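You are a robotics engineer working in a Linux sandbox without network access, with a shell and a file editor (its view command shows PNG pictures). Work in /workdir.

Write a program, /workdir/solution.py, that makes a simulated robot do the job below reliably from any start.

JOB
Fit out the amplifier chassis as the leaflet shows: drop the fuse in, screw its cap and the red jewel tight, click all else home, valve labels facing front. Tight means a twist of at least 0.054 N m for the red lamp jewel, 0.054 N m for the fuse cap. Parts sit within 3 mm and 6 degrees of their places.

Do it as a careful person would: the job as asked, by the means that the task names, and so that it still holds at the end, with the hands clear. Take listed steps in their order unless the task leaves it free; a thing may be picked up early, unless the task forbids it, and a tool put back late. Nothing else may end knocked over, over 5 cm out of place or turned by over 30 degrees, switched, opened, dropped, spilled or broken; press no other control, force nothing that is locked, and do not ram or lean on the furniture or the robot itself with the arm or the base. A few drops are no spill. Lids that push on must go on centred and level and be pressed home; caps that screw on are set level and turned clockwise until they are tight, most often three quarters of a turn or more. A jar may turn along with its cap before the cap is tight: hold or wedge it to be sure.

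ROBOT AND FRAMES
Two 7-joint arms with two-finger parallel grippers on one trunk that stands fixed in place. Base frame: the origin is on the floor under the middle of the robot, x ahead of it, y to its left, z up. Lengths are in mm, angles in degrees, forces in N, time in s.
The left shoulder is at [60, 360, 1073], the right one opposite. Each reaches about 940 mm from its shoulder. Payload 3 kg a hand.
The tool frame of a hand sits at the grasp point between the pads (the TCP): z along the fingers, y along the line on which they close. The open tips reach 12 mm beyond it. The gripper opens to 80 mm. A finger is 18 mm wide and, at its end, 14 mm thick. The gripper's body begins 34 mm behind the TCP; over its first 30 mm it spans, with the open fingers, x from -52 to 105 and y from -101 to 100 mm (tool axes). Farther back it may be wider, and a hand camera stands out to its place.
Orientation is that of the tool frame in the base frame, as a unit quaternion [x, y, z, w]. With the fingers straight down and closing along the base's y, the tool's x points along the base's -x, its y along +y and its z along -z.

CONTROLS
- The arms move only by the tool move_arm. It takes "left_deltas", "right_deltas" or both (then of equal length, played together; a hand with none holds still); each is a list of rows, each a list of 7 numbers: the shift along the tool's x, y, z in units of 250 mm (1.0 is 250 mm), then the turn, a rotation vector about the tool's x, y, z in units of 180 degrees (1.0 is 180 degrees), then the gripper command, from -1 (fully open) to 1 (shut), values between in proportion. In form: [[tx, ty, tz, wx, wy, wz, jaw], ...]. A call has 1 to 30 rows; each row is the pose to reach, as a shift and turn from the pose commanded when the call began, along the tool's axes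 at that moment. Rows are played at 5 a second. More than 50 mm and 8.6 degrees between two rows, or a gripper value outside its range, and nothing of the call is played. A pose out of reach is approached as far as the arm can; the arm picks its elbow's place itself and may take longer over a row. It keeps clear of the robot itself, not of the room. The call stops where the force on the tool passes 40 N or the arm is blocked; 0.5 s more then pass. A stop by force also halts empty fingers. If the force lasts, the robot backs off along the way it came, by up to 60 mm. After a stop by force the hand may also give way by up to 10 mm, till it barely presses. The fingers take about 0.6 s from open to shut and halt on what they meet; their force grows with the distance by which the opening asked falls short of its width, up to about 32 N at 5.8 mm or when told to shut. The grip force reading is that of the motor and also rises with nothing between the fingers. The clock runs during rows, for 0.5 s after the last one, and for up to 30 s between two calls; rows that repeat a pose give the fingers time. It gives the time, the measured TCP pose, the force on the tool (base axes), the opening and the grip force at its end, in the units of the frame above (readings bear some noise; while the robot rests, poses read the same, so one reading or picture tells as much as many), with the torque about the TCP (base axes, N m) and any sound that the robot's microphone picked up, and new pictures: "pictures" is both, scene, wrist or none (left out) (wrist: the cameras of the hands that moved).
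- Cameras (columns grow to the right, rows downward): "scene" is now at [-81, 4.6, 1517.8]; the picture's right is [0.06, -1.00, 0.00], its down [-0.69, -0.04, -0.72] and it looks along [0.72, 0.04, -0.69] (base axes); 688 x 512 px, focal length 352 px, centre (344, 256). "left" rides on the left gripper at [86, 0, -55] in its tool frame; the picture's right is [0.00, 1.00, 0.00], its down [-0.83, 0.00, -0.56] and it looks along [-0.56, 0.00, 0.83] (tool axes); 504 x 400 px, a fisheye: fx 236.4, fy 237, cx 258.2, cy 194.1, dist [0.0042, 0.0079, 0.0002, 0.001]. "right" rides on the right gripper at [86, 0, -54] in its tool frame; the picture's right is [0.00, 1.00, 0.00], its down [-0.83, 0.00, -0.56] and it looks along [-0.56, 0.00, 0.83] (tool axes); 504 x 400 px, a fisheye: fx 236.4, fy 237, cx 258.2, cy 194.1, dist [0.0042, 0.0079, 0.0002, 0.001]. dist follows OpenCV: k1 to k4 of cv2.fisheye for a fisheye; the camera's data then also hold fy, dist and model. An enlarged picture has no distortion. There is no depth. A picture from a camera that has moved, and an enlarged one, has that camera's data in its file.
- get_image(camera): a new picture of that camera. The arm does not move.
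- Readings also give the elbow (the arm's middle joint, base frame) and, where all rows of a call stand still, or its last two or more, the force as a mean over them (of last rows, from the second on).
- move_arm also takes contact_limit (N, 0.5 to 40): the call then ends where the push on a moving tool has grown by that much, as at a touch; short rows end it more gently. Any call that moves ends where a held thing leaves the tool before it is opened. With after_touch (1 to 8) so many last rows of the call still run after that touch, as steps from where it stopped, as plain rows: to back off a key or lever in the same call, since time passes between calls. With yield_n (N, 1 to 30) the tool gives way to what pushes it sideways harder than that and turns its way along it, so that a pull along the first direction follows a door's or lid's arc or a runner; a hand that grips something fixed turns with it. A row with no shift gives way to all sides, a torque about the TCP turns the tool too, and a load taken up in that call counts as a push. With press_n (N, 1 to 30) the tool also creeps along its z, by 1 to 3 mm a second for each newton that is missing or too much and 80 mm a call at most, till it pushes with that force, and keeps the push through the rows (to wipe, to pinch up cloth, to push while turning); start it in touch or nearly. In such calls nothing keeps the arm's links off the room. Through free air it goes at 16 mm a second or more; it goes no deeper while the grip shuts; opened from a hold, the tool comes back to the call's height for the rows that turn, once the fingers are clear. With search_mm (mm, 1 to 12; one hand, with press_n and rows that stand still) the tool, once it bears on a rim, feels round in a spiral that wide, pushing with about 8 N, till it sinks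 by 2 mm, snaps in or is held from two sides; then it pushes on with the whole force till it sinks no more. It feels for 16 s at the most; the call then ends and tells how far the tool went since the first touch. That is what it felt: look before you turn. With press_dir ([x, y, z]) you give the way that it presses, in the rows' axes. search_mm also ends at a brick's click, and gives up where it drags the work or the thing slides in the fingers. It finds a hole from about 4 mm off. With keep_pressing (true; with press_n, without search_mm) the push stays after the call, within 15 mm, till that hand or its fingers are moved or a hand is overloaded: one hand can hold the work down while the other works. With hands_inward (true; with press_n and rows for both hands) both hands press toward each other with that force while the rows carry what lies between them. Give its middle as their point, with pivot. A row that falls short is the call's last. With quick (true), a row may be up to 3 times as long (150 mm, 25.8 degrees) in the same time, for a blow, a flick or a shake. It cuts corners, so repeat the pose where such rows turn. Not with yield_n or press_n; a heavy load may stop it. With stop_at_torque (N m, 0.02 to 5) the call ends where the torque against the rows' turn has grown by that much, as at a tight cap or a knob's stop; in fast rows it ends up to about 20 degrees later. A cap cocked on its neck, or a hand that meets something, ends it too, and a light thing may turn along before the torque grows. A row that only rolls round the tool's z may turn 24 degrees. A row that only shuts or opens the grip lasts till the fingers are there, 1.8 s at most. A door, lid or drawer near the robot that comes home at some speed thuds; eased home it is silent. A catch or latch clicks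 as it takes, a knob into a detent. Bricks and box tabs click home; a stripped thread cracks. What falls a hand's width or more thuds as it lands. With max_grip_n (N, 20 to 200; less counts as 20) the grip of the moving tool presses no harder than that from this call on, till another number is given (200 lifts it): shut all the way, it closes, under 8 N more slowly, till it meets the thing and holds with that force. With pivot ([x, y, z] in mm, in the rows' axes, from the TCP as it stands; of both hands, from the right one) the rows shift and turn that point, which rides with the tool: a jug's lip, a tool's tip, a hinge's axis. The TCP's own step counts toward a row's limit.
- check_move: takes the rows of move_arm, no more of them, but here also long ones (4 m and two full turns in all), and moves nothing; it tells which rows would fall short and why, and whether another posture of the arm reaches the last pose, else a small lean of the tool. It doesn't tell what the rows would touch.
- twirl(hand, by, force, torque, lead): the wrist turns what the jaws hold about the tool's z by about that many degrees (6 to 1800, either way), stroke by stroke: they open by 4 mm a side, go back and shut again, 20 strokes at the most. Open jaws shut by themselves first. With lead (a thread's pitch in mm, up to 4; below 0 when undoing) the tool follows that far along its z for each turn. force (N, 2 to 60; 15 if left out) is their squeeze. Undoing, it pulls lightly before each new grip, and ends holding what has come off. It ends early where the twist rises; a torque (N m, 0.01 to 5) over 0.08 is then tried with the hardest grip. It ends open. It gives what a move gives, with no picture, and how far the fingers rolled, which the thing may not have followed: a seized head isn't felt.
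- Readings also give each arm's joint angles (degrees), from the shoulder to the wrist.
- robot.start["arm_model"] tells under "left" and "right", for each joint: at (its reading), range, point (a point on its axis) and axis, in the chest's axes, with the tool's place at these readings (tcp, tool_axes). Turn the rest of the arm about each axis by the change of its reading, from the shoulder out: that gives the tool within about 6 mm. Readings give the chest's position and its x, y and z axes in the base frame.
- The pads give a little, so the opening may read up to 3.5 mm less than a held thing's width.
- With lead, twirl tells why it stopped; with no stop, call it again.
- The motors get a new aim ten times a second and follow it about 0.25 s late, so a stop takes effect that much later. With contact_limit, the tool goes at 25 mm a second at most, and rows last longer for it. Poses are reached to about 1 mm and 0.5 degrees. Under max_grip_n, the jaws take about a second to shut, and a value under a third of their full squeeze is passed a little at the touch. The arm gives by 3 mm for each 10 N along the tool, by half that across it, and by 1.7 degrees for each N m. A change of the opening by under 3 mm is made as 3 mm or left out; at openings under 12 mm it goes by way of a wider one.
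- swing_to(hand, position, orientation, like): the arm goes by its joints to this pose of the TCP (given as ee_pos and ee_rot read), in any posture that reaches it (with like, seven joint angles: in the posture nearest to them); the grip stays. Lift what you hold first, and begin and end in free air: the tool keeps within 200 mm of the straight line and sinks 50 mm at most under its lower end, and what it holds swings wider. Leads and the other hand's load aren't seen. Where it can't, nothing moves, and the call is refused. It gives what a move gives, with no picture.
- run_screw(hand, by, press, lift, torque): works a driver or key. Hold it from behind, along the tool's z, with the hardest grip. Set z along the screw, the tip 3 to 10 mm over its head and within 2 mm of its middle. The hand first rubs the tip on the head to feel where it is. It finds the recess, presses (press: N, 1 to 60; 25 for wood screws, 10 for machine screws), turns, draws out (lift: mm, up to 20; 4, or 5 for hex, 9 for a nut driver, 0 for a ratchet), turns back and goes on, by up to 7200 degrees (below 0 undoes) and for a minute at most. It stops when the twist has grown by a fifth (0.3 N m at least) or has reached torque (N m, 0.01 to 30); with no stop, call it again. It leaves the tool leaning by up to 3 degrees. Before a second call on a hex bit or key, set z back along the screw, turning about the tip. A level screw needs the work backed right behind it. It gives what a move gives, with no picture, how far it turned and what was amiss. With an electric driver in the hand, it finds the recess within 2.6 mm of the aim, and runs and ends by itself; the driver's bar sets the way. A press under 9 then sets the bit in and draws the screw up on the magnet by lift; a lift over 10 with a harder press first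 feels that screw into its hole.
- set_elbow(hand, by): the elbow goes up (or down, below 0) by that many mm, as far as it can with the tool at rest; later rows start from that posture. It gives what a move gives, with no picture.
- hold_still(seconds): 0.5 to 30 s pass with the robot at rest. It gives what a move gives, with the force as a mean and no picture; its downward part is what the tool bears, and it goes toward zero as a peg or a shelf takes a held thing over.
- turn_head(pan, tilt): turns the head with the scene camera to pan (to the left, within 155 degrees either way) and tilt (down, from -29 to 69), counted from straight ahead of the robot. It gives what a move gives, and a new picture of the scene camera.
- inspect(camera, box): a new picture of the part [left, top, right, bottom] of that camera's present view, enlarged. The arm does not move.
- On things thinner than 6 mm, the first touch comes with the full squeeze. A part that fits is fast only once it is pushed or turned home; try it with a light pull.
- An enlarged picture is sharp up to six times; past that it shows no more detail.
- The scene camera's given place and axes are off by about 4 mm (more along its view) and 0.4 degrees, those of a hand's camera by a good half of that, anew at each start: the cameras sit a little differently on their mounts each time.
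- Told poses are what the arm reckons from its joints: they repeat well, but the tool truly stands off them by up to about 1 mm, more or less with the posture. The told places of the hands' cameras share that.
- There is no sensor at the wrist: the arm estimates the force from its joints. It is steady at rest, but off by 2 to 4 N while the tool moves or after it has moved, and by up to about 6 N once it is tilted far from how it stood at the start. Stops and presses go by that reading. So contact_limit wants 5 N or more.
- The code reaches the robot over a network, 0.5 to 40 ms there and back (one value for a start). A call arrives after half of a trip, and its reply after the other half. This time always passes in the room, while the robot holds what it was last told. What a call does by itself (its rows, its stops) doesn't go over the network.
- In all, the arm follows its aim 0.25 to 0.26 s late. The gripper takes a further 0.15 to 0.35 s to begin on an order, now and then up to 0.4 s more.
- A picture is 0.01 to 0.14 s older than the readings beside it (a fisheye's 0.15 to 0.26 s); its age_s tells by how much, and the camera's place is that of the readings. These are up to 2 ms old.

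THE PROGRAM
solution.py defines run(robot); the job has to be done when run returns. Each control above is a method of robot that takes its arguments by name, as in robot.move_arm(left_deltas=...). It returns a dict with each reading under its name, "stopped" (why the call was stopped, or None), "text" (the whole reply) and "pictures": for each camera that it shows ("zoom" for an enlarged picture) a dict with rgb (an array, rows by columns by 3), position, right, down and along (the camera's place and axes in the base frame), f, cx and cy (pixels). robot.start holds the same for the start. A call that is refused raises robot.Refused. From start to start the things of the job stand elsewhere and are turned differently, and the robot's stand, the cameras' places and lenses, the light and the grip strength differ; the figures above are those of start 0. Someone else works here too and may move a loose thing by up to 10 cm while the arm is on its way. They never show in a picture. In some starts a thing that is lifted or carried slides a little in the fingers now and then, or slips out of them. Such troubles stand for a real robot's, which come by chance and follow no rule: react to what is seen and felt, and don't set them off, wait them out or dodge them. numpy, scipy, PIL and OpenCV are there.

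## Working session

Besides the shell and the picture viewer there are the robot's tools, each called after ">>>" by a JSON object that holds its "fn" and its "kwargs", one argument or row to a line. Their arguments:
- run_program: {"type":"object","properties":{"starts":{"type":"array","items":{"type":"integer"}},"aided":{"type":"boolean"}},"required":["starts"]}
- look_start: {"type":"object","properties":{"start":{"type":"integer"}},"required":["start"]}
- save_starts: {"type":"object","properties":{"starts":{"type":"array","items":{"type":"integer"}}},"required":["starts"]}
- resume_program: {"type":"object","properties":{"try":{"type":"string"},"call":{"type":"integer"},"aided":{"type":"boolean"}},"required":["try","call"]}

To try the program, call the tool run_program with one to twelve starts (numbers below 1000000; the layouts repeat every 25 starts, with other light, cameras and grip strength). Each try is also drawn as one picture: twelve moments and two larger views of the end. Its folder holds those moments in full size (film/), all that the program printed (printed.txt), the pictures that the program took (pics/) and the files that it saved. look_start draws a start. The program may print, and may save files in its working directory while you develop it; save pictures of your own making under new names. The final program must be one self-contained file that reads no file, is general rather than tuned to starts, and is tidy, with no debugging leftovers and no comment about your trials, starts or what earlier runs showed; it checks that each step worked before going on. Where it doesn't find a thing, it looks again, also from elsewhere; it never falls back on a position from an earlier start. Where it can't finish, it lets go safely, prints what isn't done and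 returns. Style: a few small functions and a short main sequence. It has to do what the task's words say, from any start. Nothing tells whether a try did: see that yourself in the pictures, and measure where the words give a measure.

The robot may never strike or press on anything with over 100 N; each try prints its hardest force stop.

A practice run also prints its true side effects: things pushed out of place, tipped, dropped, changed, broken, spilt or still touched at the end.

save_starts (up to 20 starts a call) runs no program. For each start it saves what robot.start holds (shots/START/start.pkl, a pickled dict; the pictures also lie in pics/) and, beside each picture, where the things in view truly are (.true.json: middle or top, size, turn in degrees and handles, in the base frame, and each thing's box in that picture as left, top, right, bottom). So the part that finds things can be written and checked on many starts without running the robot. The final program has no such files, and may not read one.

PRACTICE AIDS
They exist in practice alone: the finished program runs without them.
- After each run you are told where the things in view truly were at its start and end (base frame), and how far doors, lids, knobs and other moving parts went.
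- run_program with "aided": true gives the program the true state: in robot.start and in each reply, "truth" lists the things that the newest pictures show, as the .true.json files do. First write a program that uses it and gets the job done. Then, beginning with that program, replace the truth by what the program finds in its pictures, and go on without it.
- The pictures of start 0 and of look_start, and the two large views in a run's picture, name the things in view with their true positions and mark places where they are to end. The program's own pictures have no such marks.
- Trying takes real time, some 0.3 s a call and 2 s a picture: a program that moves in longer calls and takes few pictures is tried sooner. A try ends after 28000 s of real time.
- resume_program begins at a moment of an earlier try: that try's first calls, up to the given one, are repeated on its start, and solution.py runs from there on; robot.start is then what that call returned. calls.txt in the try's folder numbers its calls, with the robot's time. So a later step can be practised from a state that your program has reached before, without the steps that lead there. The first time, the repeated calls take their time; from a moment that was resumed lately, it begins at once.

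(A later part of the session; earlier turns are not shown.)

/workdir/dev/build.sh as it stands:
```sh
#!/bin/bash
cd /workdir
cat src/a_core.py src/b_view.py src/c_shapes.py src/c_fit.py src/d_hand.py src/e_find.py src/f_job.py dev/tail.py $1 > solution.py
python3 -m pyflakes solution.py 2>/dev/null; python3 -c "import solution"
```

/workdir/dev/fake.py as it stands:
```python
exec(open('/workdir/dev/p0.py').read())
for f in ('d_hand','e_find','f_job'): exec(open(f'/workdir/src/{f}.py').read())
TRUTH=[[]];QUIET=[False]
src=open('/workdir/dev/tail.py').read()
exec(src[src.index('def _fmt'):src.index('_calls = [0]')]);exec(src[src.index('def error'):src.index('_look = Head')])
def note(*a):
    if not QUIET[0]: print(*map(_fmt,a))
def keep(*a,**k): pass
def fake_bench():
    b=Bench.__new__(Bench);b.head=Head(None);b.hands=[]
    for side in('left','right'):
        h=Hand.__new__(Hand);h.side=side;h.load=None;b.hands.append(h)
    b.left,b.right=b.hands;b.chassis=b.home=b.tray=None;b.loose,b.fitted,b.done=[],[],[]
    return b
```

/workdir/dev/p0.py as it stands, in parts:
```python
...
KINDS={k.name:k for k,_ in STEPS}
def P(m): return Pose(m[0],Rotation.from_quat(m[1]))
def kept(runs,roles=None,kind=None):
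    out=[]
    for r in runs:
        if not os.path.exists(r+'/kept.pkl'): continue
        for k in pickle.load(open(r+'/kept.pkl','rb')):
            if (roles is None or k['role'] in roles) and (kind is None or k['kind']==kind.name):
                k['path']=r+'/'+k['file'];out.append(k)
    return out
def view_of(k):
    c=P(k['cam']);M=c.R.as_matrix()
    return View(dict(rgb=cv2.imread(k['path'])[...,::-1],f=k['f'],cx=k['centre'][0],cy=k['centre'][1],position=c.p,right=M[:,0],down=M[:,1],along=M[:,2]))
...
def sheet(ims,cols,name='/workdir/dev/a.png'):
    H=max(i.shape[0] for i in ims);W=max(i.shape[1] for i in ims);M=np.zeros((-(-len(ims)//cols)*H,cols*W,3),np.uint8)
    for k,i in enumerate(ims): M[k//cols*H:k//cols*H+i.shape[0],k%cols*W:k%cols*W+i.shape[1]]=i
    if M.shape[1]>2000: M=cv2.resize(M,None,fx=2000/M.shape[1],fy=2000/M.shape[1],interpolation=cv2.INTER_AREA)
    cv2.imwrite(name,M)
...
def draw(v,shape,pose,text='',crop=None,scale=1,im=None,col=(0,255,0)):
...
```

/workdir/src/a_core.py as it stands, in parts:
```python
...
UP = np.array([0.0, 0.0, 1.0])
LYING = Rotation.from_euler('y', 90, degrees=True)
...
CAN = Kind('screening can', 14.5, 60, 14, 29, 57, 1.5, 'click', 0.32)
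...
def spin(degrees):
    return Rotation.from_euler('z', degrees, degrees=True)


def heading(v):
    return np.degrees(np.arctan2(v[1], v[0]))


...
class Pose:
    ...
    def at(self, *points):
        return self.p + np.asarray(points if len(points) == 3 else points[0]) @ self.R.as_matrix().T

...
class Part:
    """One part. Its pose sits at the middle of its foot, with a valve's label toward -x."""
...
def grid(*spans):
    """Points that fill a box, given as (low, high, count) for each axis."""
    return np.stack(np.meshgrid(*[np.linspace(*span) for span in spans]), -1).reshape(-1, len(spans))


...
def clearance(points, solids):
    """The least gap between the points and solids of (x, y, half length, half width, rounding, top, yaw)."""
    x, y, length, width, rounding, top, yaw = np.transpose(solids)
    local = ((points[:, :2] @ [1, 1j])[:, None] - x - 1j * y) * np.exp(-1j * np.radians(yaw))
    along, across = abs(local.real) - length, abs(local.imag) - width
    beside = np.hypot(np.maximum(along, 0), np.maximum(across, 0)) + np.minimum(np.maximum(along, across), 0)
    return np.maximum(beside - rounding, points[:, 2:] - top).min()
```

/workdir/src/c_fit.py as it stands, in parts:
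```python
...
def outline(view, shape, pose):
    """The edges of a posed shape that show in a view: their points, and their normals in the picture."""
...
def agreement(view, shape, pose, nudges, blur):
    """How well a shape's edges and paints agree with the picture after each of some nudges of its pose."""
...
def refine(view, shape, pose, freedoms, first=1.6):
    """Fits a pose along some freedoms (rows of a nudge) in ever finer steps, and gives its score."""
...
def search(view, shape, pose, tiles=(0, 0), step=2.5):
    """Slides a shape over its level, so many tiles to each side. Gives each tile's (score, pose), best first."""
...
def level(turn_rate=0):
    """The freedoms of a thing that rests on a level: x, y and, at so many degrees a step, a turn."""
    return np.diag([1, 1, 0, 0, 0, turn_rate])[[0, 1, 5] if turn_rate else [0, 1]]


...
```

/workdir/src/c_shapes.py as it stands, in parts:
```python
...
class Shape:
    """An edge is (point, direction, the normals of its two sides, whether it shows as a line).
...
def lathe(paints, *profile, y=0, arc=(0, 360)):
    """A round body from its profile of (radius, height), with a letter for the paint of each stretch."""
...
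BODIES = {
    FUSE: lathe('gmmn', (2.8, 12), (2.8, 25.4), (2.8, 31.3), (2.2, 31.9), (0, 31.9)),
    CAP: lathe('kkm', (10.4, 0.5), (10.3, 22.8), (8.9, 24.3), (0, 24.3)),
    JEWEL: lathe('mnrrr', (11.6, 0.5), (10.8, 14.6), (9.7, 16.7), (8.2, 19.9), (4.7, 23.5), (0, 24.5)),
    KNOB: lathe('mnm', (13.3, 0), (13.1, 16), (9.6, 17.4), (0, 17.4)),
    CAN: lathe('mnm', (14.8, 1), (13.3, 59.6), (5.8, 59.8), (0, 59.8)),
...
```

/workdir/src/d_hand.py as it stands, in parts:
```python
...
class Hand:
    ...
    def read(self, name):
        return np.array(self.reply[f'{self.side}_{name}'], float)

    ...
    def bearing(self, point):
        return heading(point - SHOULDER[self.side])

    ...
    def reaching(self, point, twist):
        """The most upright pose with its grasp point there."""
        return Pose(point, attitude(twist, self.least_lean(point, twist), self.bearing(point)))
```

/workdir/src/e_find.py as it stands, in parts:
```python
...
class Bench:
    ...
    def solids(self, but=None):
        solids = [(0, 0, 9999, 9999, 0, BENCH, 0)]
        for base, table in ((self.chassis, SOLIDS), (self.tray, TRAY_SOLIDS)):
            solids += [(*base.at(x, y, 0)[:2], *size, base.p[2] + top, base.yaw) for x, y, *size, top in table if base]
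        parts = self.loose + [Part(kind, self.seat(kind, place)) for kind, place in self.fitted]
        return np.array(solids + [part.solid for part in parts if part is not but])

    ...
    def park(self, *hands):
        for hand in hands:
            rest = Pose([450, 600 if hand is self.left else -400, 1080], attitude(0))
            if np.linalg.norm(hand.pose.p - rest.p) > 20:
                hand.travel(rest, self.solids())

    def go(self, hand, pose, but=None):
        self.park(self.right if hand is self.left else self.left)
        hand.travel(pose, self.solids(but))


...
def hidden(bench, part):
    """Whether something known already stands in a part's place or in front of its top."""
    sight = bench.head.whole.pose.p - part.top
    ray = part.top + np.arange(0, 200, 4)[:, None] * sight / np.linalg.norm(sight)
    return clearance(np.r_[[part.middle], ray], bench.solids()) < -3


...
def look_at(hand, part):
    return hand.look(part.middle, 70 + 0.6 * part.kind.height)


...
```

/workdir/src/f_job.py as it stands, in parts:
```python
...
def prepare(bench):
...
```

View /workdir/dev/a.png

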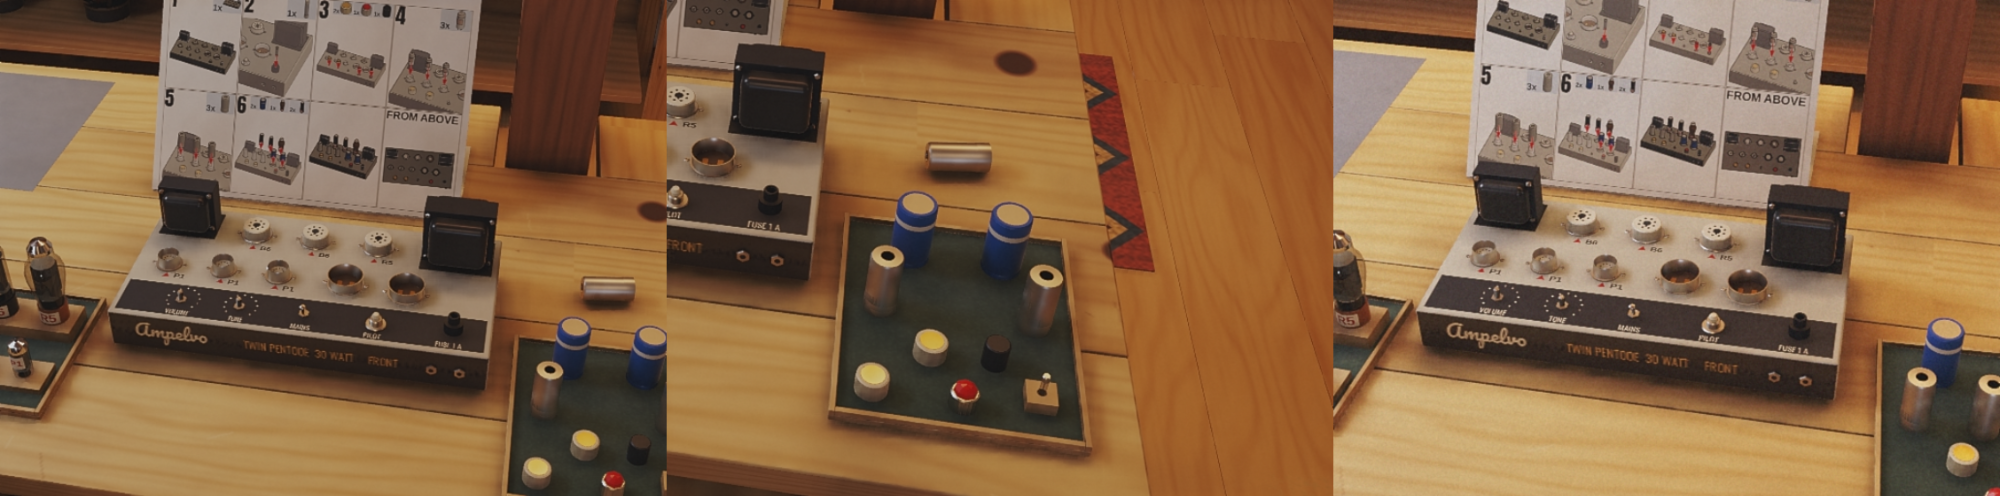

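```bash
cd /workdir && cat > dev/lying1.py <<'EOF'

def dev_run(robot):
    bench = Bench(robot)
    prepare(bench)
    can = [t for t in robot.start['truth'] if t['name'] == CAN.name and t['tilt'] > 45][0]
    note('truth', can, [k for k in can])
    part = Part(CAN, Pose(can['centre'], spin(can['yaw']) * LYING) * Pose([0, 0, -30]))
    hand = bench.right
    b = hand.bearing(part.middle)
    t0 = (can['yaw'] - b + 90) % 180 - 90 + b
    t1 = t0 + 180 if t0 - b < 0 else t0 - 180
    for twist in (t0, b, t1):
        for back, up in ((30, 120), (60, 100)):
            pose = hand.reaching(part.middle + spin(twist).apply([-back, 0, up]), twist)
            while clearance(pose.at(hand.outline()), bench.solids()) < 12: pose += 5 * UP
            with suppress(Trouble):
                bench.go(hand, pose)
                keep(look_at(hand, part), 'lying', hand, part)
                note('look', twist, pose)
    bench.go(hand, hand.reaching(part.middle + 150 * UP, b))
    bench.park(hand)
EOF
dev/build.sh dev/lying1.py
```

```text
(no output)
```

>>> {"fn": "run_program", "kwargs": {
  "starts": [6,12,31,37],
  "aided": true
}}

```text
start 6: the program ran to its end; ended at 213 s after 155 calls; force stops 0; side effects: kit chassis was pushed out of place; picture: runs/038_start6/film.png
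truly, at the start (base frame, mm): small valve middle [646.0, 627.0, 776.0], turned -90.0 degrees; small valve middle [646.0, 565.0, 776.0], turned -90.0 degrees; small valve middle [646.0, 503.0, 776.0], turned -90.0 degrees; black based valve middle [731.0, 626.0, 802.0], turned -90.0 degrees; black based valve middle [731.0, 564.0, 802.0], turned -90.0 degrees; rectifier valve middle [731.0, 502.0, 808.0], turned -90.0 degrees; screening can middle [698.0, -51.0, 776.0], turned -90.0 degrees; screening can middle [905.0, -119.0, 755.0], turned 98.0 degrees; screening can middle [698.0, -179.0, 776.0], turned -90.0 degrees; blue smoothing capacitor middle [765.0, -75.0, 777.0], turned -90.0 degrees; blue smoothing capacitor middle [765.0, -155.0, 777.0], turned -90.0 degrees; amplifier knob middle [605.0, -47.0, 754.0], turned -90.0 degrees; amplifier knob middle [650.0, -93.0, 754.0], turned -90.0 degrees; red lamp jewel middle [602.0, -119.0, 758.0], turned -90.0 degrees; fuse cap middle [650.0, -145.0, 758.0], turned -90.0 degrees; chassis parts tray middle [690.0, -115.0, 749.0], turned -90.0 degrees
truly, at the end (base frame, mm): small valve middle [646.0, 627.0, 776.0], turned -90.0 degrees; small valve middle [646.0, 565.0, 776.0], turned -90.0 degrees; small valve middle [646.0, 503.0, 776.0], turned -90.0 degrees; black based valve middle [731.0, 626.0, 802.0], turned -90.0 degrees; black based valve middle [731.0, 564.0, 802.0], turned -90.0 degrees; rectifier valve middle [731.0, 502.0, 808.0], turned -90.0 degrees; screening can middle [698.0, -51.0, 776.0], turned -90.0 degrees; screening can middle [905.0, -119.0, 755.0], turned 98.0 degrees; screening can middle [698.0, -179.0, 776.0], turned -90.0 degrees; blue smoothing capacitor middle [765.0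, -75.0, 777.0], turned -90.0 degrees; blue smoothing capacitor middle [765.0, -155.0, 777.0], turned -90.0 degrees; amplifier knob middle [605.0, -47.0, 754.0], turned -90.0 degrees; amplifier knob middle [650.0, -93.0, 754.0], turned -90.0 degrees; red lamp jewel middle [602.0, -119.0, 758.0], turned -90.0 degrees; fuse cap middle [650.0, -145.0, 758.0], turned -90.0 degrees; hand microphone middle [434.0, 669.0, 774.0], turned 94.0 degrees

start 12: the program ran to its end; ended at 201 s after 154 calls; force stops 0; side effects: kit chassis was pushed out of place; picture: runs/038_start12/film.png
truly, at the start (base frame, mm): small valve middle [647.0, 632.0, 776.0], turned -93.0 degrees; small valve middle [644.0, 570.0, 776.0], turned -93.0 degrees; small valve middle [641.0, 508.0, 776.0], turned -93.0 degrees; black based valve middle [732.0, 628.0, 802.0], turned -93.0 degrees; black based valve middle [729.0, 566.0, 802.0], turned -93.0 degrees; rectifier valve middle [726.0, 504.0, 808.0], turned -93.0 degrees; screening can middle [701.0, -65.0, 776.0], turned -88.0 degrees; screening can middle [703.0, -129.0, 776.0], turned -88.0 degrees; screening can middle [562.0, -222.0, 755.0], turned -82.0 degrees; blue smoothing capacitor middle [769.0, -87.0, 777.0], turned -88.0 degrees; blue smoothing capacitor middle [772.0, -167.0, 777.0], turned -88.0 degrees; amplifier knob middle [555.0, -85.0, 748.0], turned 25.0 degrees; amplifier knob middle [654.0, -109.0, 754.0], turned -88.0 degrees; red lamp jewel middle [607.0, -137.0, 758.0], turned -88.0 degrees; fuse cap middle [656.0, -161.0, 758.0], turned -88.0 degrees; chassis parts tray middle [695.0, -130.0, 749.0], turned -88.0 degrees
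truly, at the end (base frame, mm): small valve middle [647.0, 632.0, 776.0], turned -93.0 degrees; small valve middle [644.0, 570.0, 776.0], turned -93.0 degrees; small valve middle [641.0, 508.0, 776.0], turned -93.0 degrees; black based valve middle [732.0, 628.0, 802.0], turned -93.0 degrees; black based valve middle [729.0, 566.0, 802.0], turned -93.0 degrees; rectifier valve middle [726.0, 504.0, 808.0], turned -93.0 degrees; screening can middle [701.0, -65.0, 776.0], turned -88.0 degrees; screening can middle [703.0, -129.0, 776.0], turned -88.0 degrees; screening can middle [562.0, -222.0, 755.0], turned -82.0 degrees; blue smoothing capacitor middle [769.0, -87.0, 777.0], turned -88.0 degrees; blue smoothing capacitor middle [772.0, -167.0, 777.0], turned -88.0 degrees; amplifier knob middle [555.0, -85.0, 748.0], turned 25.0 degrees; amplifier knob middle [654.0, -109.0, 754.0], turned -88.0 degrees; red lamp jewel middle [607.0, -137.0, 758.0], turned -88.0 degrees; fuse cap middle [656.0, -161.0, 758.0], turned -88.0 degrees; hand microphone middle [434.0, 669.0, 774.0], turned 94.0 degrees

start 31: the program ran to its end; ended at 216 s after 163 calls; force stops 0; side effects: kit chassis was pushed out of place; picture: runs/038_start31/film.png
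truly, at the start (base frame, mm): small valve middle [646.0, 627.0, 776.0], turned -90.0 degrees; small valve middle [646.0, 565.0, 776.0], turned -90.0 degrees; small valve middle [646.0, 503.0, 776.0], turned -90.0 degrees; black based valve middle [731.0, 626.0, 802.0], turned -90.0 degrees; black based valve middle [731.0, 564.0, 802.0], turned -90.0 degrees; rectifier valve middle [731.0, 502.0, 808.0], turned -90.0 degrees; screening can middle [698.0, -51.0, 776.0], turned -90.0 degrees; screening can middle [905.0, -119.0, 755.0], turned 98.0 degrees; screening can middle [698.0, -179.0, 776.0], turned -90.0 degrees; blue smoothing capacitor middle [765.0, -75.0, 777.0], turned -90.0 degrees; blue smoothing capacitor middle [765.0, -155.0, 777.0], turned -90.0 degrees; amplifier knob middle [605.0, -47.0, 754.0], turned -90.0 degrees; amplifier knob middle [650.0, -93.0, 754.0], turned -90.0 degrees; red lamp jewel middle [602.0, -119.0, 758.0], turned -90.0 degrees; fuse cap middle [650.0, -145.0, 758.0], turned -90.0 degrees; chassis parts tray middle [690.0, -115.0, 749.0], turned -90.0 degrees
truly, at the end (base frame, mm): small valve middle [646.0, 627.0, 776.0], turned -90.0 degrees; small valve middle [646.0, 565.0, 776.0], turned -90.0 degrees; small valve middle [646.0, 503.0, 776.0], turned -90.0 degrees; black based valve middle [731.0, 626.0, 802.0], turned -90.0 degrees; black based valve middle [731.0, 564.0, 802.0], turned -90.0 degrees; rectifier valve middle [731.0, 502.0, 808.0], turned -90.0 degrees; screening can middle [698.0, -51.0, 776.0], turned -90.0 degrees; screening can middle [905.0, -119.0, 755.0], turned 98.0 degrees; screening can middle [698.0, -179.0, 776.0], turned -90.0 degrees; blue smoothing capacitor middle [765.0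, -75.0, 777.0], turned -90.0 degrees; blue smoothing capacitor middle [765.0, -155.0, 777.0], turned -90.0 degrees; amplifier knob middle [605.0, -47.0, 754.0], turned -90.0 degrees; amplifier knob middle [650.0, -93.0, 754.0], turned -90.0 degrees; red lamp jewel middle [602.0, -119.0, 758.0], turned -90.0 degrees; fuse cap middle [650.0, -145.0, 758.0], turned -90.0 degrees; hand microphone middle [434.0, 669.0, 774.0], turned 94.0 degrees

start 37: the program ran to its end; ended at 204 s after 156 calls; force stops 0; side effects: kit chassis was pushed out of place; picture: runs/038_start37/film.png
truly, at the start (base frame, mm): small valve middle [647.0, 632.0, 776.0], turned -93.0 degrees; small valve middle [644.0, 570.0, 776.0], turned -93.0 degrees; small valve middle [641.0, 508.0, 776.0], turned -93.0 degrees; black based valve middle [732.0, 628.0, 802.0], turned -93.0 degrees; black based valve middle [729.0, 566.0, 802.0], turned -93.0 degrees; rectifier valve middle [726.0, 504.0, 808.0], turned -93.0 degrees; screening can middle [701.0, -65.0, 776.0], turned -88.0 degrees; screening can middle [703.0, -129.0, 776.0], turned -88.0 degrees; screening can middle [562.0, -222.0, 755.0], turned -82.0 degrees; blue smoothing capacitor middle [769.0, -87.0, 777.0], turned -88.0 degrees; blue smoothing capacitor middle [772.0, -167.0, 777.0], turned -88.0 degrees; amplifier knob middle [555.0, -85.0, 748.0], turned 25.0 degrees; amplifier knob middle [655.0, -109.0, 754.0], turned -88.0 degrees; red lamp jewel middle [608.0, -137.0, 758.0], turned -88.0 degrees; fuse cap middle [657.0, -161.0, 758.0], turned -88.0 degrees; chassis parts tray middle [695.0, -129.0, 749.0], turned -88.0 degrees
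truly, at the end (base frame, mm): small valve middle [647.0, 632.0, 776.0], turned -93.0 degrees; small valve middle [644.0, 570.0, 776.0], turned -93.0 degrees; small valve middle [641.0, 508.0, 776.0], turned -93.0 degrees; black based valve middle [732.0, 628.0, 802.0], turned -93.0 degrees; black based valve middle [729.0, 566.0, 802.0], turned -93.0 degrees; rectifier valve middle [726.0, 504.0, 808.0], turned -93.0 degrees; screening can middle [701.0, -65.0, 776.0], turned -88.0 degrees; screening can middle [703.0, -129.0, 776.0], turned -88.0 degrees; screening can middle [562.0, -222.0, 755.0], turned -82.0 degrees; blue smoothing capacitor middle [769.0, -87.0, 777.0], turned -88.0 degrees; blue smoothing capacitor middle [772.0, -167.0, 777.0], turned -88.0 degrees; amplifier knob middle [555.0, -85.0, 748.0], turned 25.0 degrees; amplifier knob middle [655.0, -109.0, 754.0], turned -88.0 degrees; red lamp jewel middle [608.0, -137.0, 758.0], turned -88.0 degrees; fuse cap middle [657.0, -161.0, 758.0], turned -88.0 degrees; hand microphone middle [433.0, 670.0, 774.0], turned 94.0 degrees
```

```bash
cd /workdir && export OMP_NUM_THREADS=1 && grep -h "truth\|look \|survey\|> " runs/038_start{6,12}/notes.txt | cut -c1-200; cat > dev/s2.py <<'EOF'
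exec(open('/workdir/dev/p0.py').read())
ims=[]
for k in kept(['/workdir/runs/038_start6','/workdir/runs/038_start12','/workdir/runs/038_start37'],['lying']):
    v=view_of(k); ims.append(cv2.resize(cv2.imread(k['path']),(330,330)))
sheet(ims,6)
EOF
python3 dev/s2.py
```

```text
#123 survey 16 ()
#123 truth {'name': 'screening can', 'centre': [905.0, -119.0, 755.0], 'size': [29.0, 29.0, 60.0], 'yaw': 98.0, 'tilt': 90, 'foot_top_z': [740.0, 769.0]} (name centre size yaw tilt foot_top_z)
#128 look 98.00 [909.2 -148.7 875][14 153 -84]
#131 look 98.00 [913.4 -178.4 855][12 153 -86]
#135 look 15.92 [876.2 -127.2 875][15.9 163 0]
#139 look 15.92 [847.3 -135.5 855][15.9 172 0]
#143 look -82.00 [900.8 -89.3 875][17.8 149 99.8]
#147 look -82.00 [896.6 -59.6 855][19.8 145 101.8]
#127 survey 16 ()
#127 truth {'name': 'screening can', 'centre': [562.0, -222.0, 755.0], 'size': [29.0, 29.0, 60.0], 'yaw': -82.0, 'tilt': 90, 'foot_top_z': [740.0, 769.0]} (name centre size yaw tilt foot_top_z)
#132 look 98.00 [566.2 -251.7 875][98 180 0]
#136 look 98.00 [570.4 -281.4 855][98 180 0]
#140 look 15.37 [533.1 -230 875][15.4 180 0]
#142 look 15.37 [504.1 -237.9 855][15.4 180 0]
#146 look -82.00 [557.8 -192.3 875][-82 180 0]
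#149 look -82.00 [553.6 -162.6 855][-82 180 0]
```

View /workdir/dev/a.png

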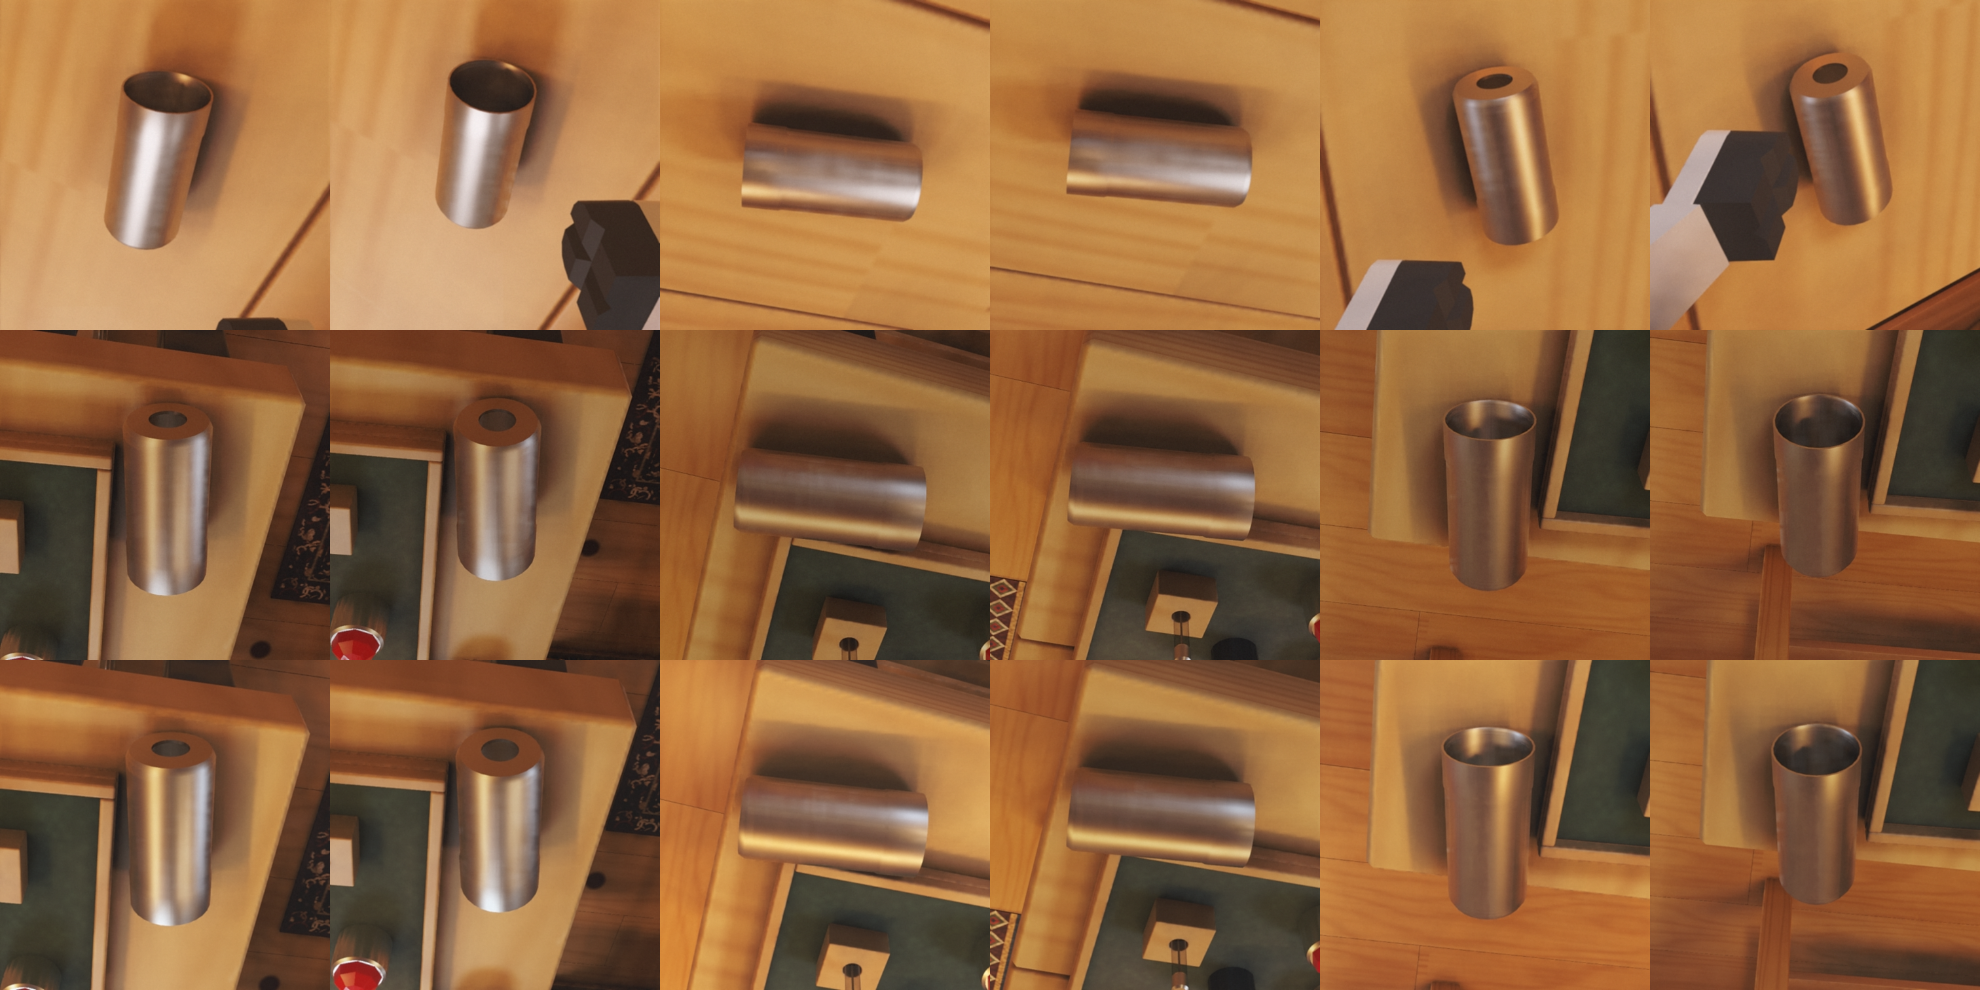

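```bash
cd /workdir && for s in 6 12 31 37; do echo == $s; grep -h "found screening\|false" runs/038_start$s/notes.txt | cut -c1-200; done; echo; grep -h "found" runs/037_start*/notes.txt | grep -v "err" | head; grep -h "false" runs/037_start*/notes.txt | head -20; grep -h "found" runs/037_start*/notes.txt runs/022_start*/notes.txt | python3 -c "
import sys,re,collections
R=collections.defaultdict(list)
for l in sys.stdin:
    m=re.search(r'found (.*?) (\d+\.\d+) ',l); R[m[1]].append(float(m[2]))
for k,v in R.items(): v.sort(); print(k,len(v),v[:5],v[len(v)//2])
"
```

```text
== 6
#123    found screening can 1.97 [698.1 -51.8 746] 0.00 False (err [0.1 -0.8 0] 0 0.00)
#123    found screening can 1.93 [697.3 -179.5 746] 0.00 False (err [-0.7 -0.5 0] 0 0.00)
#123    false small valve 1.13 [709.2 -48.6 746]
#123    found screening can 1.07 [633.3 -5.4 740] 0.00 False None
#123    false small valve 1.06 [759.6 -5.7 748]
#123    false black based valve 1.05 [630.9 -3 748]
#123    false small valve 1.05 [617.2 -9.1 748]
#123    false screening can 1.03 [695.4 -5.8 740]
#123    false small valve 0.98 [696.5 -1 748]
#123    false screening can 0.98 [618 -5.1 740]
#123    false black based valve 0.96 [674.8 -3.4 748]
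#123    false small valve 0.96 [667.3 -0.3 748]
#123    false screening can 0.95 [695.3 -5.9 740]
#123    false small valve 0.93 [767.9 -9.7 748]
#123    false rectifier valve 0.92 [641.1 -4 748]
#123    false black based valve 0.90 [693.7 -3.5 748]
#123    false small valve 0.87 [600.4 -4.9 748]
#123    false screening can 0.84 [748 -6.1 740]
#123    false rectifier valve 0.82 [676.4 -4.2 748]
== 12
#117    found screening can 2.03 [698.9 -66.6 746] 0.00 False (err [-2.1 -1.6 0] 0 -0.00)
#117    found screening can 1.86 [700.4 -130.8 746] 0.00 False (err [-2.6 -1.8 0] 0 -0.00)
#117    false small valve 1.02 [617.9 5.6 748]
#117    false small valve 1.00 [617.1 -20.3 748]
#117    false small valve 0.97 [664.6 -19 748]
#117    false small valve 0.91 [745.8 -16.9 748]
#117    false small valve 0.84 [664.3 3.8 748]
#117    false small valve 0.82 [725 3.8 748]
#117    false small valve 0.80 [737.5 481.9 748]
#127    found screening can 1.07 [374.6 -157.8 740] 0.00 False None
== 31
#126    found screening can 1.89 [696.8 -50.8 746] 0.00 False (err [-1.2 0.2 0] 0 0.00)
#126    found screening can 1.83 [696.2 -177.6 746] 0.00 False (err [-1.8 1.4 0] 0 0.00)
#126    false small valve 1.11 [619 -9 748]
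#126    false black based valve 1.06 [673.5 -2.7 748]
#126    false black based valve 1.02 [691.5 -2.9 748]
#126    false black based valve 1.02 [644.4 -2.7 748]
#126    false small valve 1.00 [680.9 1.1 748]
#126    false screening can 0.98 [697.6 -4.4 740]
#126    false screening can 0.92 [698.1 -4.6 740]
#126    false small valve 0.91 [697.6 0.9 748]
#126    false rectifier valve 0.91 [639.7 -3.5 748]
#126    false black based valve 0.89 [723.2 -2.9 748]
#126    false small valve 0.88 [765.7 -8.4 748]
#126    false small valve 0.87 [738.1 474.6 748]
#126    false small valve 0.86 [598 -8.8 748]
#126    false small valve 0.84 [730 1.5 748]
#126    false screening can 0.83 [616.8 -4.8 740]
#126    false screening can 0.83 [616.9 -4.8 740]
#126    false black based valve 0.81 [613 -2.9 748]
#136    found screening can 1.05 [372.2 -155.5 740] 0.00 False None
== 37
#116    found screening can 2.01 [703.3 -65.8 746] 0.00 False (err [2.3 -0.8 0] 0 -0.00)
#116    found screening can 1.85 [705.8 -130 746] 0.00 False (err [2.8 -1 0] 0 -0.00)
#116    false small valve 1.08 [798.2 518.6 748]
#116    false small valve 1.00 [621.8 4.6 748]
#116    false small valve 0.98 [668.2 -18.6 748]
#116    false small valve 0.93 [620.8 -25 748]
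#116    false small valve 0.89 [747.7 -15.9 748]
#116    false small valve 0.87 [751.1 -16 748]
#116    false small valve 0.86 [729.2 476 748]
#116    false small valve 0.83 [769.5 2.9 748]
#126    found screening can 1.04 [374.6 -158.4 740] 0.00 False None

#104    found cartridge fuse 1.96 [620.2 -177.5 746] 0.00 False None
#107    found cartridge fuse 1.87 [627.1 -191.1 746] 0.00 False None
#123    found cartridge fuse 1.82 [600.1 -230.2 746] 0.00 False None
#136    found cartridge fuse 1.95 [653.7 -243 746] 0.00 False None
#123    found cartridge fuse 1.85 [589.2 -224.2 746] 0.00 False None
#104    false small valve 1.48 [643.8 -4.3 748]
#104    false small valve 1.48 [643.9 -4.3 748]
#104    false black based valve 1.19 [659.9 -3.5 748]
#104    false small valve 1.10 [767.6 -10.3 748]
#104    false small valve 0.97 [715.8 -48.2 746]
#104    false rectifier valve 0.96 [676.1 -5 748]
#104    false black based valve 0.96 [705.2 -4.4 748]
#104    false small valve 0.90 [801.6 -51.4 746]
#104    false black based valve 0.88 [646.7 -3.3 748]
#104    false black based valve 0.86 [725.1 -4.7 748]
#104    false screening can 0.84 [713.7 -5.8 740]
#104    false screening can 0.81 [744.2 -6.4 740]
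#104    false small valve 0.80 [822.8 2.7 748]
#107    false small valve 1.29 [724 -59.8 746]
#107    false small valve 1.07 [641.2 -1 748]
#107    false small valve 0.96 [661.3 -19.8 748]
#107    false small valve 0.85 [640.8 -19.6 748]
#107    false small valve 0.83 [734.7 527.3 748]
#106    false small valve 0.99 [759.5 540 748]
#106    false small valve 0.97 [760.8 540.8 748]
small valve 54 [1.71, 1.8, 1.82, 1.83, 1.83] 1.95
screening can 54 [1.75, 1.76, 1.76, 1.77, 1.78] 1.95
cartridge fuse 18 [1.75, 1.78, 1.79, 1.79, 1.8] 1.87
blue smoothing capacitor 38 [1.6, 1.61, 1.61, 1.61, 1.61] 1.71
rectifier valve 19 [1.5, 1.61, 1.61, 1.71, 1.72] 1.78
fuse cap 18 [1.45, 1.48, 1.55, 1.57, 1.58] 1.61
black based valve 39 [1.51, 1.52, 1.54, 1.54, 1.55] 1.63
amplifier knob 35 [1.35, 1.44, 1.46, 1.46, 1.5] 1.61
red lamp jewel 17 [1.35, 1.36, 1.36, 1.36, 1.37] 1.44
```

```bash
cd /workdir && export OMP_NUM_THREADS=1 && cat > dev/s3.py <<'EOF'
exec(open('/workdir/dev/p0.py').read())
runs=sorted(glob.glob('/workdir/runs/038_start*'))
cands={'old':BODIES[CAN],
 'new':lathe('nmnm',(0,0),(14.7,0),(14.2,58.5),(5.8,59.8),(0,59.8)),
 'new2':lathe('nmnm',(0,0),(14.7,0),(13.6,59.6),(5.8,59.8),(0,59.8)),
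 'new3':lathe('nmnm',(0,0),(14.8,0.5),(13.3,59.6),(5.8,59.8),(0,59.8))}
def lay(kind,mid,yaw): return Pose(mid,spin(yaw)*LYING)*Pose([0,0,-kind.height/2])
def freedoms(kind,pose):
    r=60/kind.height*1.5; arm=pose.p-Part(kind,pose).middle
    return np.r_[level(),[np.r_[np.cross(np.radians(r)*UP,arm),0,0,r]]]
ims=[]
for k in kept(runs,['lying']):
    v=view_of(k); g=Part(CAN,P(k['guess'])); yaw=heading(g.pose.axis); out=[]
    for name,sh in cands.items():
        for flip in (0,180):
            p=lay(CAN,g.middle*[1,1,0]+754.6*UP+[3,-2,0],yaw+flip+6)
            s,p=refine(v,sh,p,freedoms(CAN,p),3.2)
            out.append(f'{s:.2f}')
            if flip==0 and name=='new2': e=(Part(CAN,p).middle-g.middle)[:2],heading(p.axis)-yaw; ims.append(draw(v,sh,p,crop=300))
        out.append('|')
    print(k['path'][-25:],*out,e[0],'%.1f'%e[1])
sheet(ims[:12],6)
EOF
python3 dev/s3.py
```

```text
8_start12/k0132_lying.png 0.44 0.30 | 0.50 0.45 | 0.49 0.41 | 0.46 0.41 | [0.2 0.1] 0.6
8_start12/k0136_lying.png 0.44 0.30 | 0.59 0.46 | 0.51 0.39 | 0.50 0.38 | [0.2 0.7] 0.6
8_start12/k0140_lying.png 0.38 0.36 | 0.42 0.21 | 0.43 0.40 | 0.42 0.28 | [1.4 0.1] 0.9
8_start12/k0142_lying.png 0.40 0.40 | 0.38 0.44 | 0.43 0.41 | 0.41 0.42 | [0.4 0.2] -0.3
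8_start12/k0146_lying.png 0.50 0.26 | 0.54 0.37 | 0.55 0.33 | 0.50 0.30 | [ 0.4 -0. ] -0.3
8_start12/k0149_lying.png 0.52 0.24 | 0.50 0.36 | 0.56 0.32 | 0.54 0.29 | [ 0.4 -1.4] -0.3
8_start31/k0141_lying.png 0.52 0.25 | 0.47 0.36 | 0.52 0.37 | 0.48 0.32 | [-1.   1.5] 0.3
8_start31/k0143_lying.png 0.46 0.28 | 0.53 0.39 | 0.52 0.38 | 0.46 0.32 | [-0.4  1.2] 0.0
8_start31/k0147_lying.png 0.43 0.38 | 0.40 0.25 | 0.51 0.42 | 0.50 0.42 | [-0.4  0.3] 0.3
8_start31/k0151_lying.png 0.45 0.40 | 0.27 0.22 | 0.55 0.44 | 0.52 0.45 | [-0.4  1.1] 0.3
8_start31/k0154_lying.png 0.50 0.34 | 0.45 0.43 | 0.53 0.41 | 0.50 0.39 | [0.2 0.5] 0.3
8_start31/k0156_lying.png 0.51 0.38 | 0.44 0.39 | 0.52 0.41 | 0.49 0.41 | [0. 0.] 0.0
8_start37/k0131_lying.png 0.45 0.38 | 0.60 0.46 | 0.48 0.42 | 0.47 0.45 | [-0.8  0.9] 0.3
8_start37/k0135_lying.png 0.44 0.29 | 0.56 0.45 | 0.48 0.38 | 0.49 0.38 | [-0.2  0.3] 0.6
8_start37/k0137_lying.png 0.40 0.36 | 0.43 0.38 | 0.39 0.41 | 0.39 0.38 | [-0.6  0.4] -0.9
8_start37/k0141_lying.png 0.38 0.39 | 0.38 0.43 | 0.47 0.37 | 0.41 0.41 | [-0.   0.6] -0.3
8_start37/k0145_lying.png 0.52 0.27 | 0.52 0.37 | 0.52 0.33 | 0.50 0.29 | [-0.2  0.6] -0.3
8_start37/k0149_lying.png 0.51 0.23 | 0.52 0.36 | 0.56 0.30 | 0.54 0.27 | [-0.6  0.2] -0.6
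38_start6/k0128_lying.png 0.50 0.28 | 0.52 0.37 | 0.52 0.37 | 0.47 0.32 | [0.2 0.6] -0.9
38_start6/k0131_lying.png 0.48 0.24 | 0.47 0.37 | 0.52 0.39 | 0.48 0.34 | [0.4 0.2] -0.6
38_start6/k0135_lying.png 0.41 0.22 | 0.40 0.23 | 0.51 0.24 | 0.49 0.24 | [0.6 0.2] 0.0
38_start6/k0139_lying.png 0.45 0.22 | 0.26 0.21 | 0.55 0.22 | 0.52 0.23 | [0.8 0.2] 0.0
38_start6/k0143_lying.png 0.53 0.35 | 0.44 0.39 | 0.53 0.41 | 0.52 0.40 | [-0.2 -0.4] -0.3
38_start6/k0147_lying.png 0.53 0.39 | 0.46 0.43 | 0.53 0.43 | 0.51 0.38 | [-0.2  0. ] -0.3
```

View /workdir/dev/a.png

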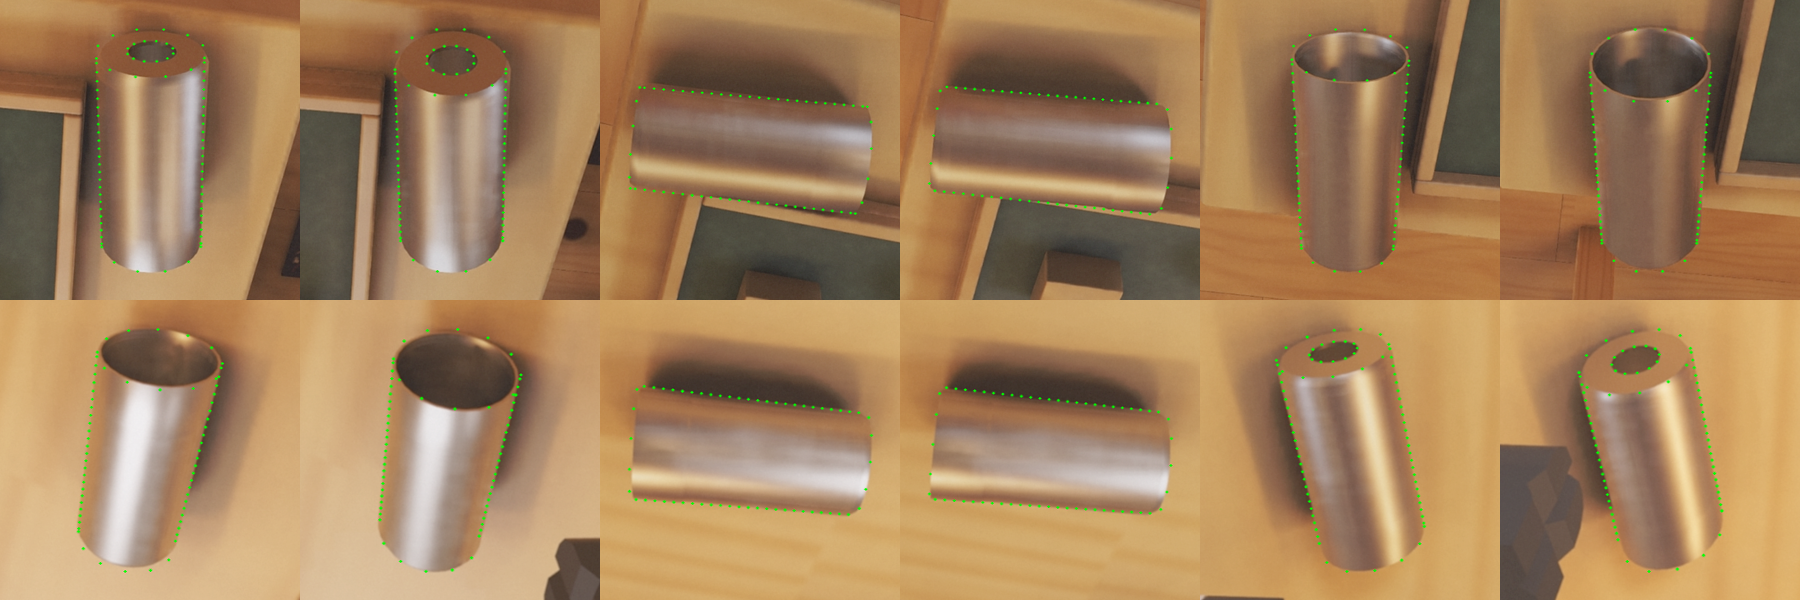

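```bash
cd /workdir && export OMP_NUM_THREADS=1 && cat > dev/s4.py <<'EOF'
exec(open('/workdir/dev/fake.py').read())
import re,time
def lay(kind,mid,yaw): return Pose(mid,spin(yaw)*LYING)*Pose([0,0,-kind.height/2])
def freedoms(kind,pose):
    r=60/kind.height*1.5; arm=pose.p-Part(kind,pose).middle
    return np.r_[level(),[np.r_[np.cross(np.radians(r)*UP,arm),0,0,r]]]
def setup(run):
    b=fake_bench(); txt=open(run+'/notes.txt').read()
    f=lambda s:np.array(s.split(),float)
    m=re.findall(r'calibrated \w+ \d \[.*?\] \[(.*?)\] (\S+)',txt)[-1]; b.chassis=Pose(f(m[0]),spin(float(m[1])))
    m=re.search(r'#\d+ chassis \[(.*?)\] (\S+)',txt); b.home=Pose(f(m[1]),spin(float(m[2])))
    m=re.search(r'tray \S+ \[(.*?)\] (\S+)',txt); b.tray=Pose(f(m[1]),spin(float(m[2])))
    for m in re.finditer(r'found (.*?) (\d\.\d+) \[(.*?)\]',txt):
        if float(m[2])>1.25: b.loose.append(Part(KINDS[m[1]],Pose(f(m[3]))))
    return b
def halves(view,shape,pose):
    e=shape.edges; along=abs(e[:,5])>.7*np.linalg.norm(e[:,3:6],axis=1)
    return [agreement(view,Shape(e[m],shape.patches),pose,np.zeros((1,6)),.5)[0] for m in (along,~along)]
if __name__=='__main__':
  for run in sorted(glob.glob('/workdir/runs/038_start*')):
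    b=setup(run); K=[k for k in kept([run],['cell']) if tuple(k['size'])==(125,165,110)]
    true=np.array([905,-119,755] if run[-2:] in('t6','31') else [562,-222,755]); found=[]; t=time.time()
    for k in K:
        v=view_of(k); c=k['centre3']; b.head.whole=v
        hits=sorted((h for turn in range(0,180,10) for h in search(v,BODIES[CAN],lay(CAN,c+CAN.radius*UP,turn),(2,3))),key=score_of,reverse=True)
        ok=[]
        for s,p in hits:
            part=Part(CAN,p)
            if clearance(p.at(grid((0,0,1),(0,0,1),(0,60,5))),b.solids())>0 and not hidden(b,part) and all(np.linalg.norm(q.middle-part.middle)>20 for q in ok): ok.append(part)
            if len(ok)==5: break
        for part in ok:
            s,p=refine(v,BODIES[CAN],part.pose,freedoms(CAN,part.pose)); found.append((s,*halves(v,BODIES[CAN],p),Part(CAN,p)))
    print(run,len(K),time.time()-t,b.home.p)
    for s,a,e,part in sorted(found,key=lambda f:-f[0])[:9]: print('  %.2f  %.2f %.2f'%(s,a,e),part.middle,round(heading(part.pose.axis)),'TRUE'*bool(np.linalg.norm(part.middle-true)<20))
EOF
python3 dev/s4.py
```

```text
/workdir/runs/038_start12 18 27.670851469039917 [819.7 225.  795.5]
  0.51  0.33 0.59 [844.  -17.4 760.5] 90 
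  0.46  0.27 0.58 [785.8  -8.9 810. ] 91 
  0.44  0.52 0.25 [653.2 384.3 810. ] 88 
  0.43  0.40 0.43 [588.1 -66.8 760.5] 93 
  0.42  0.57 0.17 [1040.9  348.4  760.5] 68 
  0.42  0.05 0.68 [329.6 483.1 760.5] 141 
  0.41  0.66 -0.04 [660.4 437.3 810. ] -2 
  0.41  0.48 0.27 [356.8 515.4 760.5] 102 
  0.41  0.98 0.07 [ 372.  -156.8  760.5] 159 
/workdir/runs/038_start31 18 27.34089159965515 [820.5 220.  795.5]
  0.51  0.33 0.55 [785.4 -18.6 810. ] 91 
  0.49  0.32 0.57 [843.7 -18.5 760.5] 91 
  0.47  0.39 0.51 [588.5 -49.  760.5] 91 
  0.46  0.64 0.21 [628.   -3.4 810. ] -1 
  0.44  0.63 0.17 [675.8  -5.  760.5] -1 
  0.43  0.50 0.26 [646.6 376.8 810. ] 88 
  0.43  0.68 0.10 [706.8  -3.2 810. ] -1 
  0.43  0.05 0.70 [458.2 443.4 760.5] 131 
  0.42  0.07 0.67 [337.6 485.3 760.5] 141 
/workdir/runs/038_start37 18 27.507602214813232 [820.6 223.6 795.5]
  0.49  0.31 0.57 [848.1 -18.1 760.5] 91 
  0.46  0.30 0.55 [909.   85.2 760.5] 96 
  0.46  0.68 0.04 [665.8 432.7 810. ] -1 
  0.44  0.51 0.26 [656.4 380.2 810. ] 88 
  0.43  0.58 0.18 [1038.   349.1  760.5] 69 
  0.41  -0.02 0.73 [ 302.3 -176.3  760.5] 68 
  0.41  0.02 0.69 [447.5 436.9 760.5] 131 
  0.40  0.43 0.29 [1029.8   98.8  760.5] 93 
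  0.40  0.46 0.29 [353.1 505.3 760.5] 102 
/workdir/runs/038_start6 8 11.080501794815063 [818.8 216.2 795.5]
  0.50  0.71 0.20 [677.1  -6.2 760.5] -1 
  0.50  0.78 0.07 [651.8  -5.8 760.5] -2 
  0.48  0.30 0.57 [845.3 -22.4 760.5] 90 
  0.46  0.39 0.51 [589.1 -49.3 760.5] 91 
  0.45  0.72 0.09 [753.5  -6.6 760.5] -2 
  0.45  0.72 0.08 [722.9  -6.4 760.5] -2 
  0.41  0.50 0.22 [ 619.  -233.7  760.5] -2 
  0.38  0.55 0.17 [778.8  -6.6 760.5] -1 
  0.37  0.50 0.16 [692.1 610.1 760.5] 88 
```

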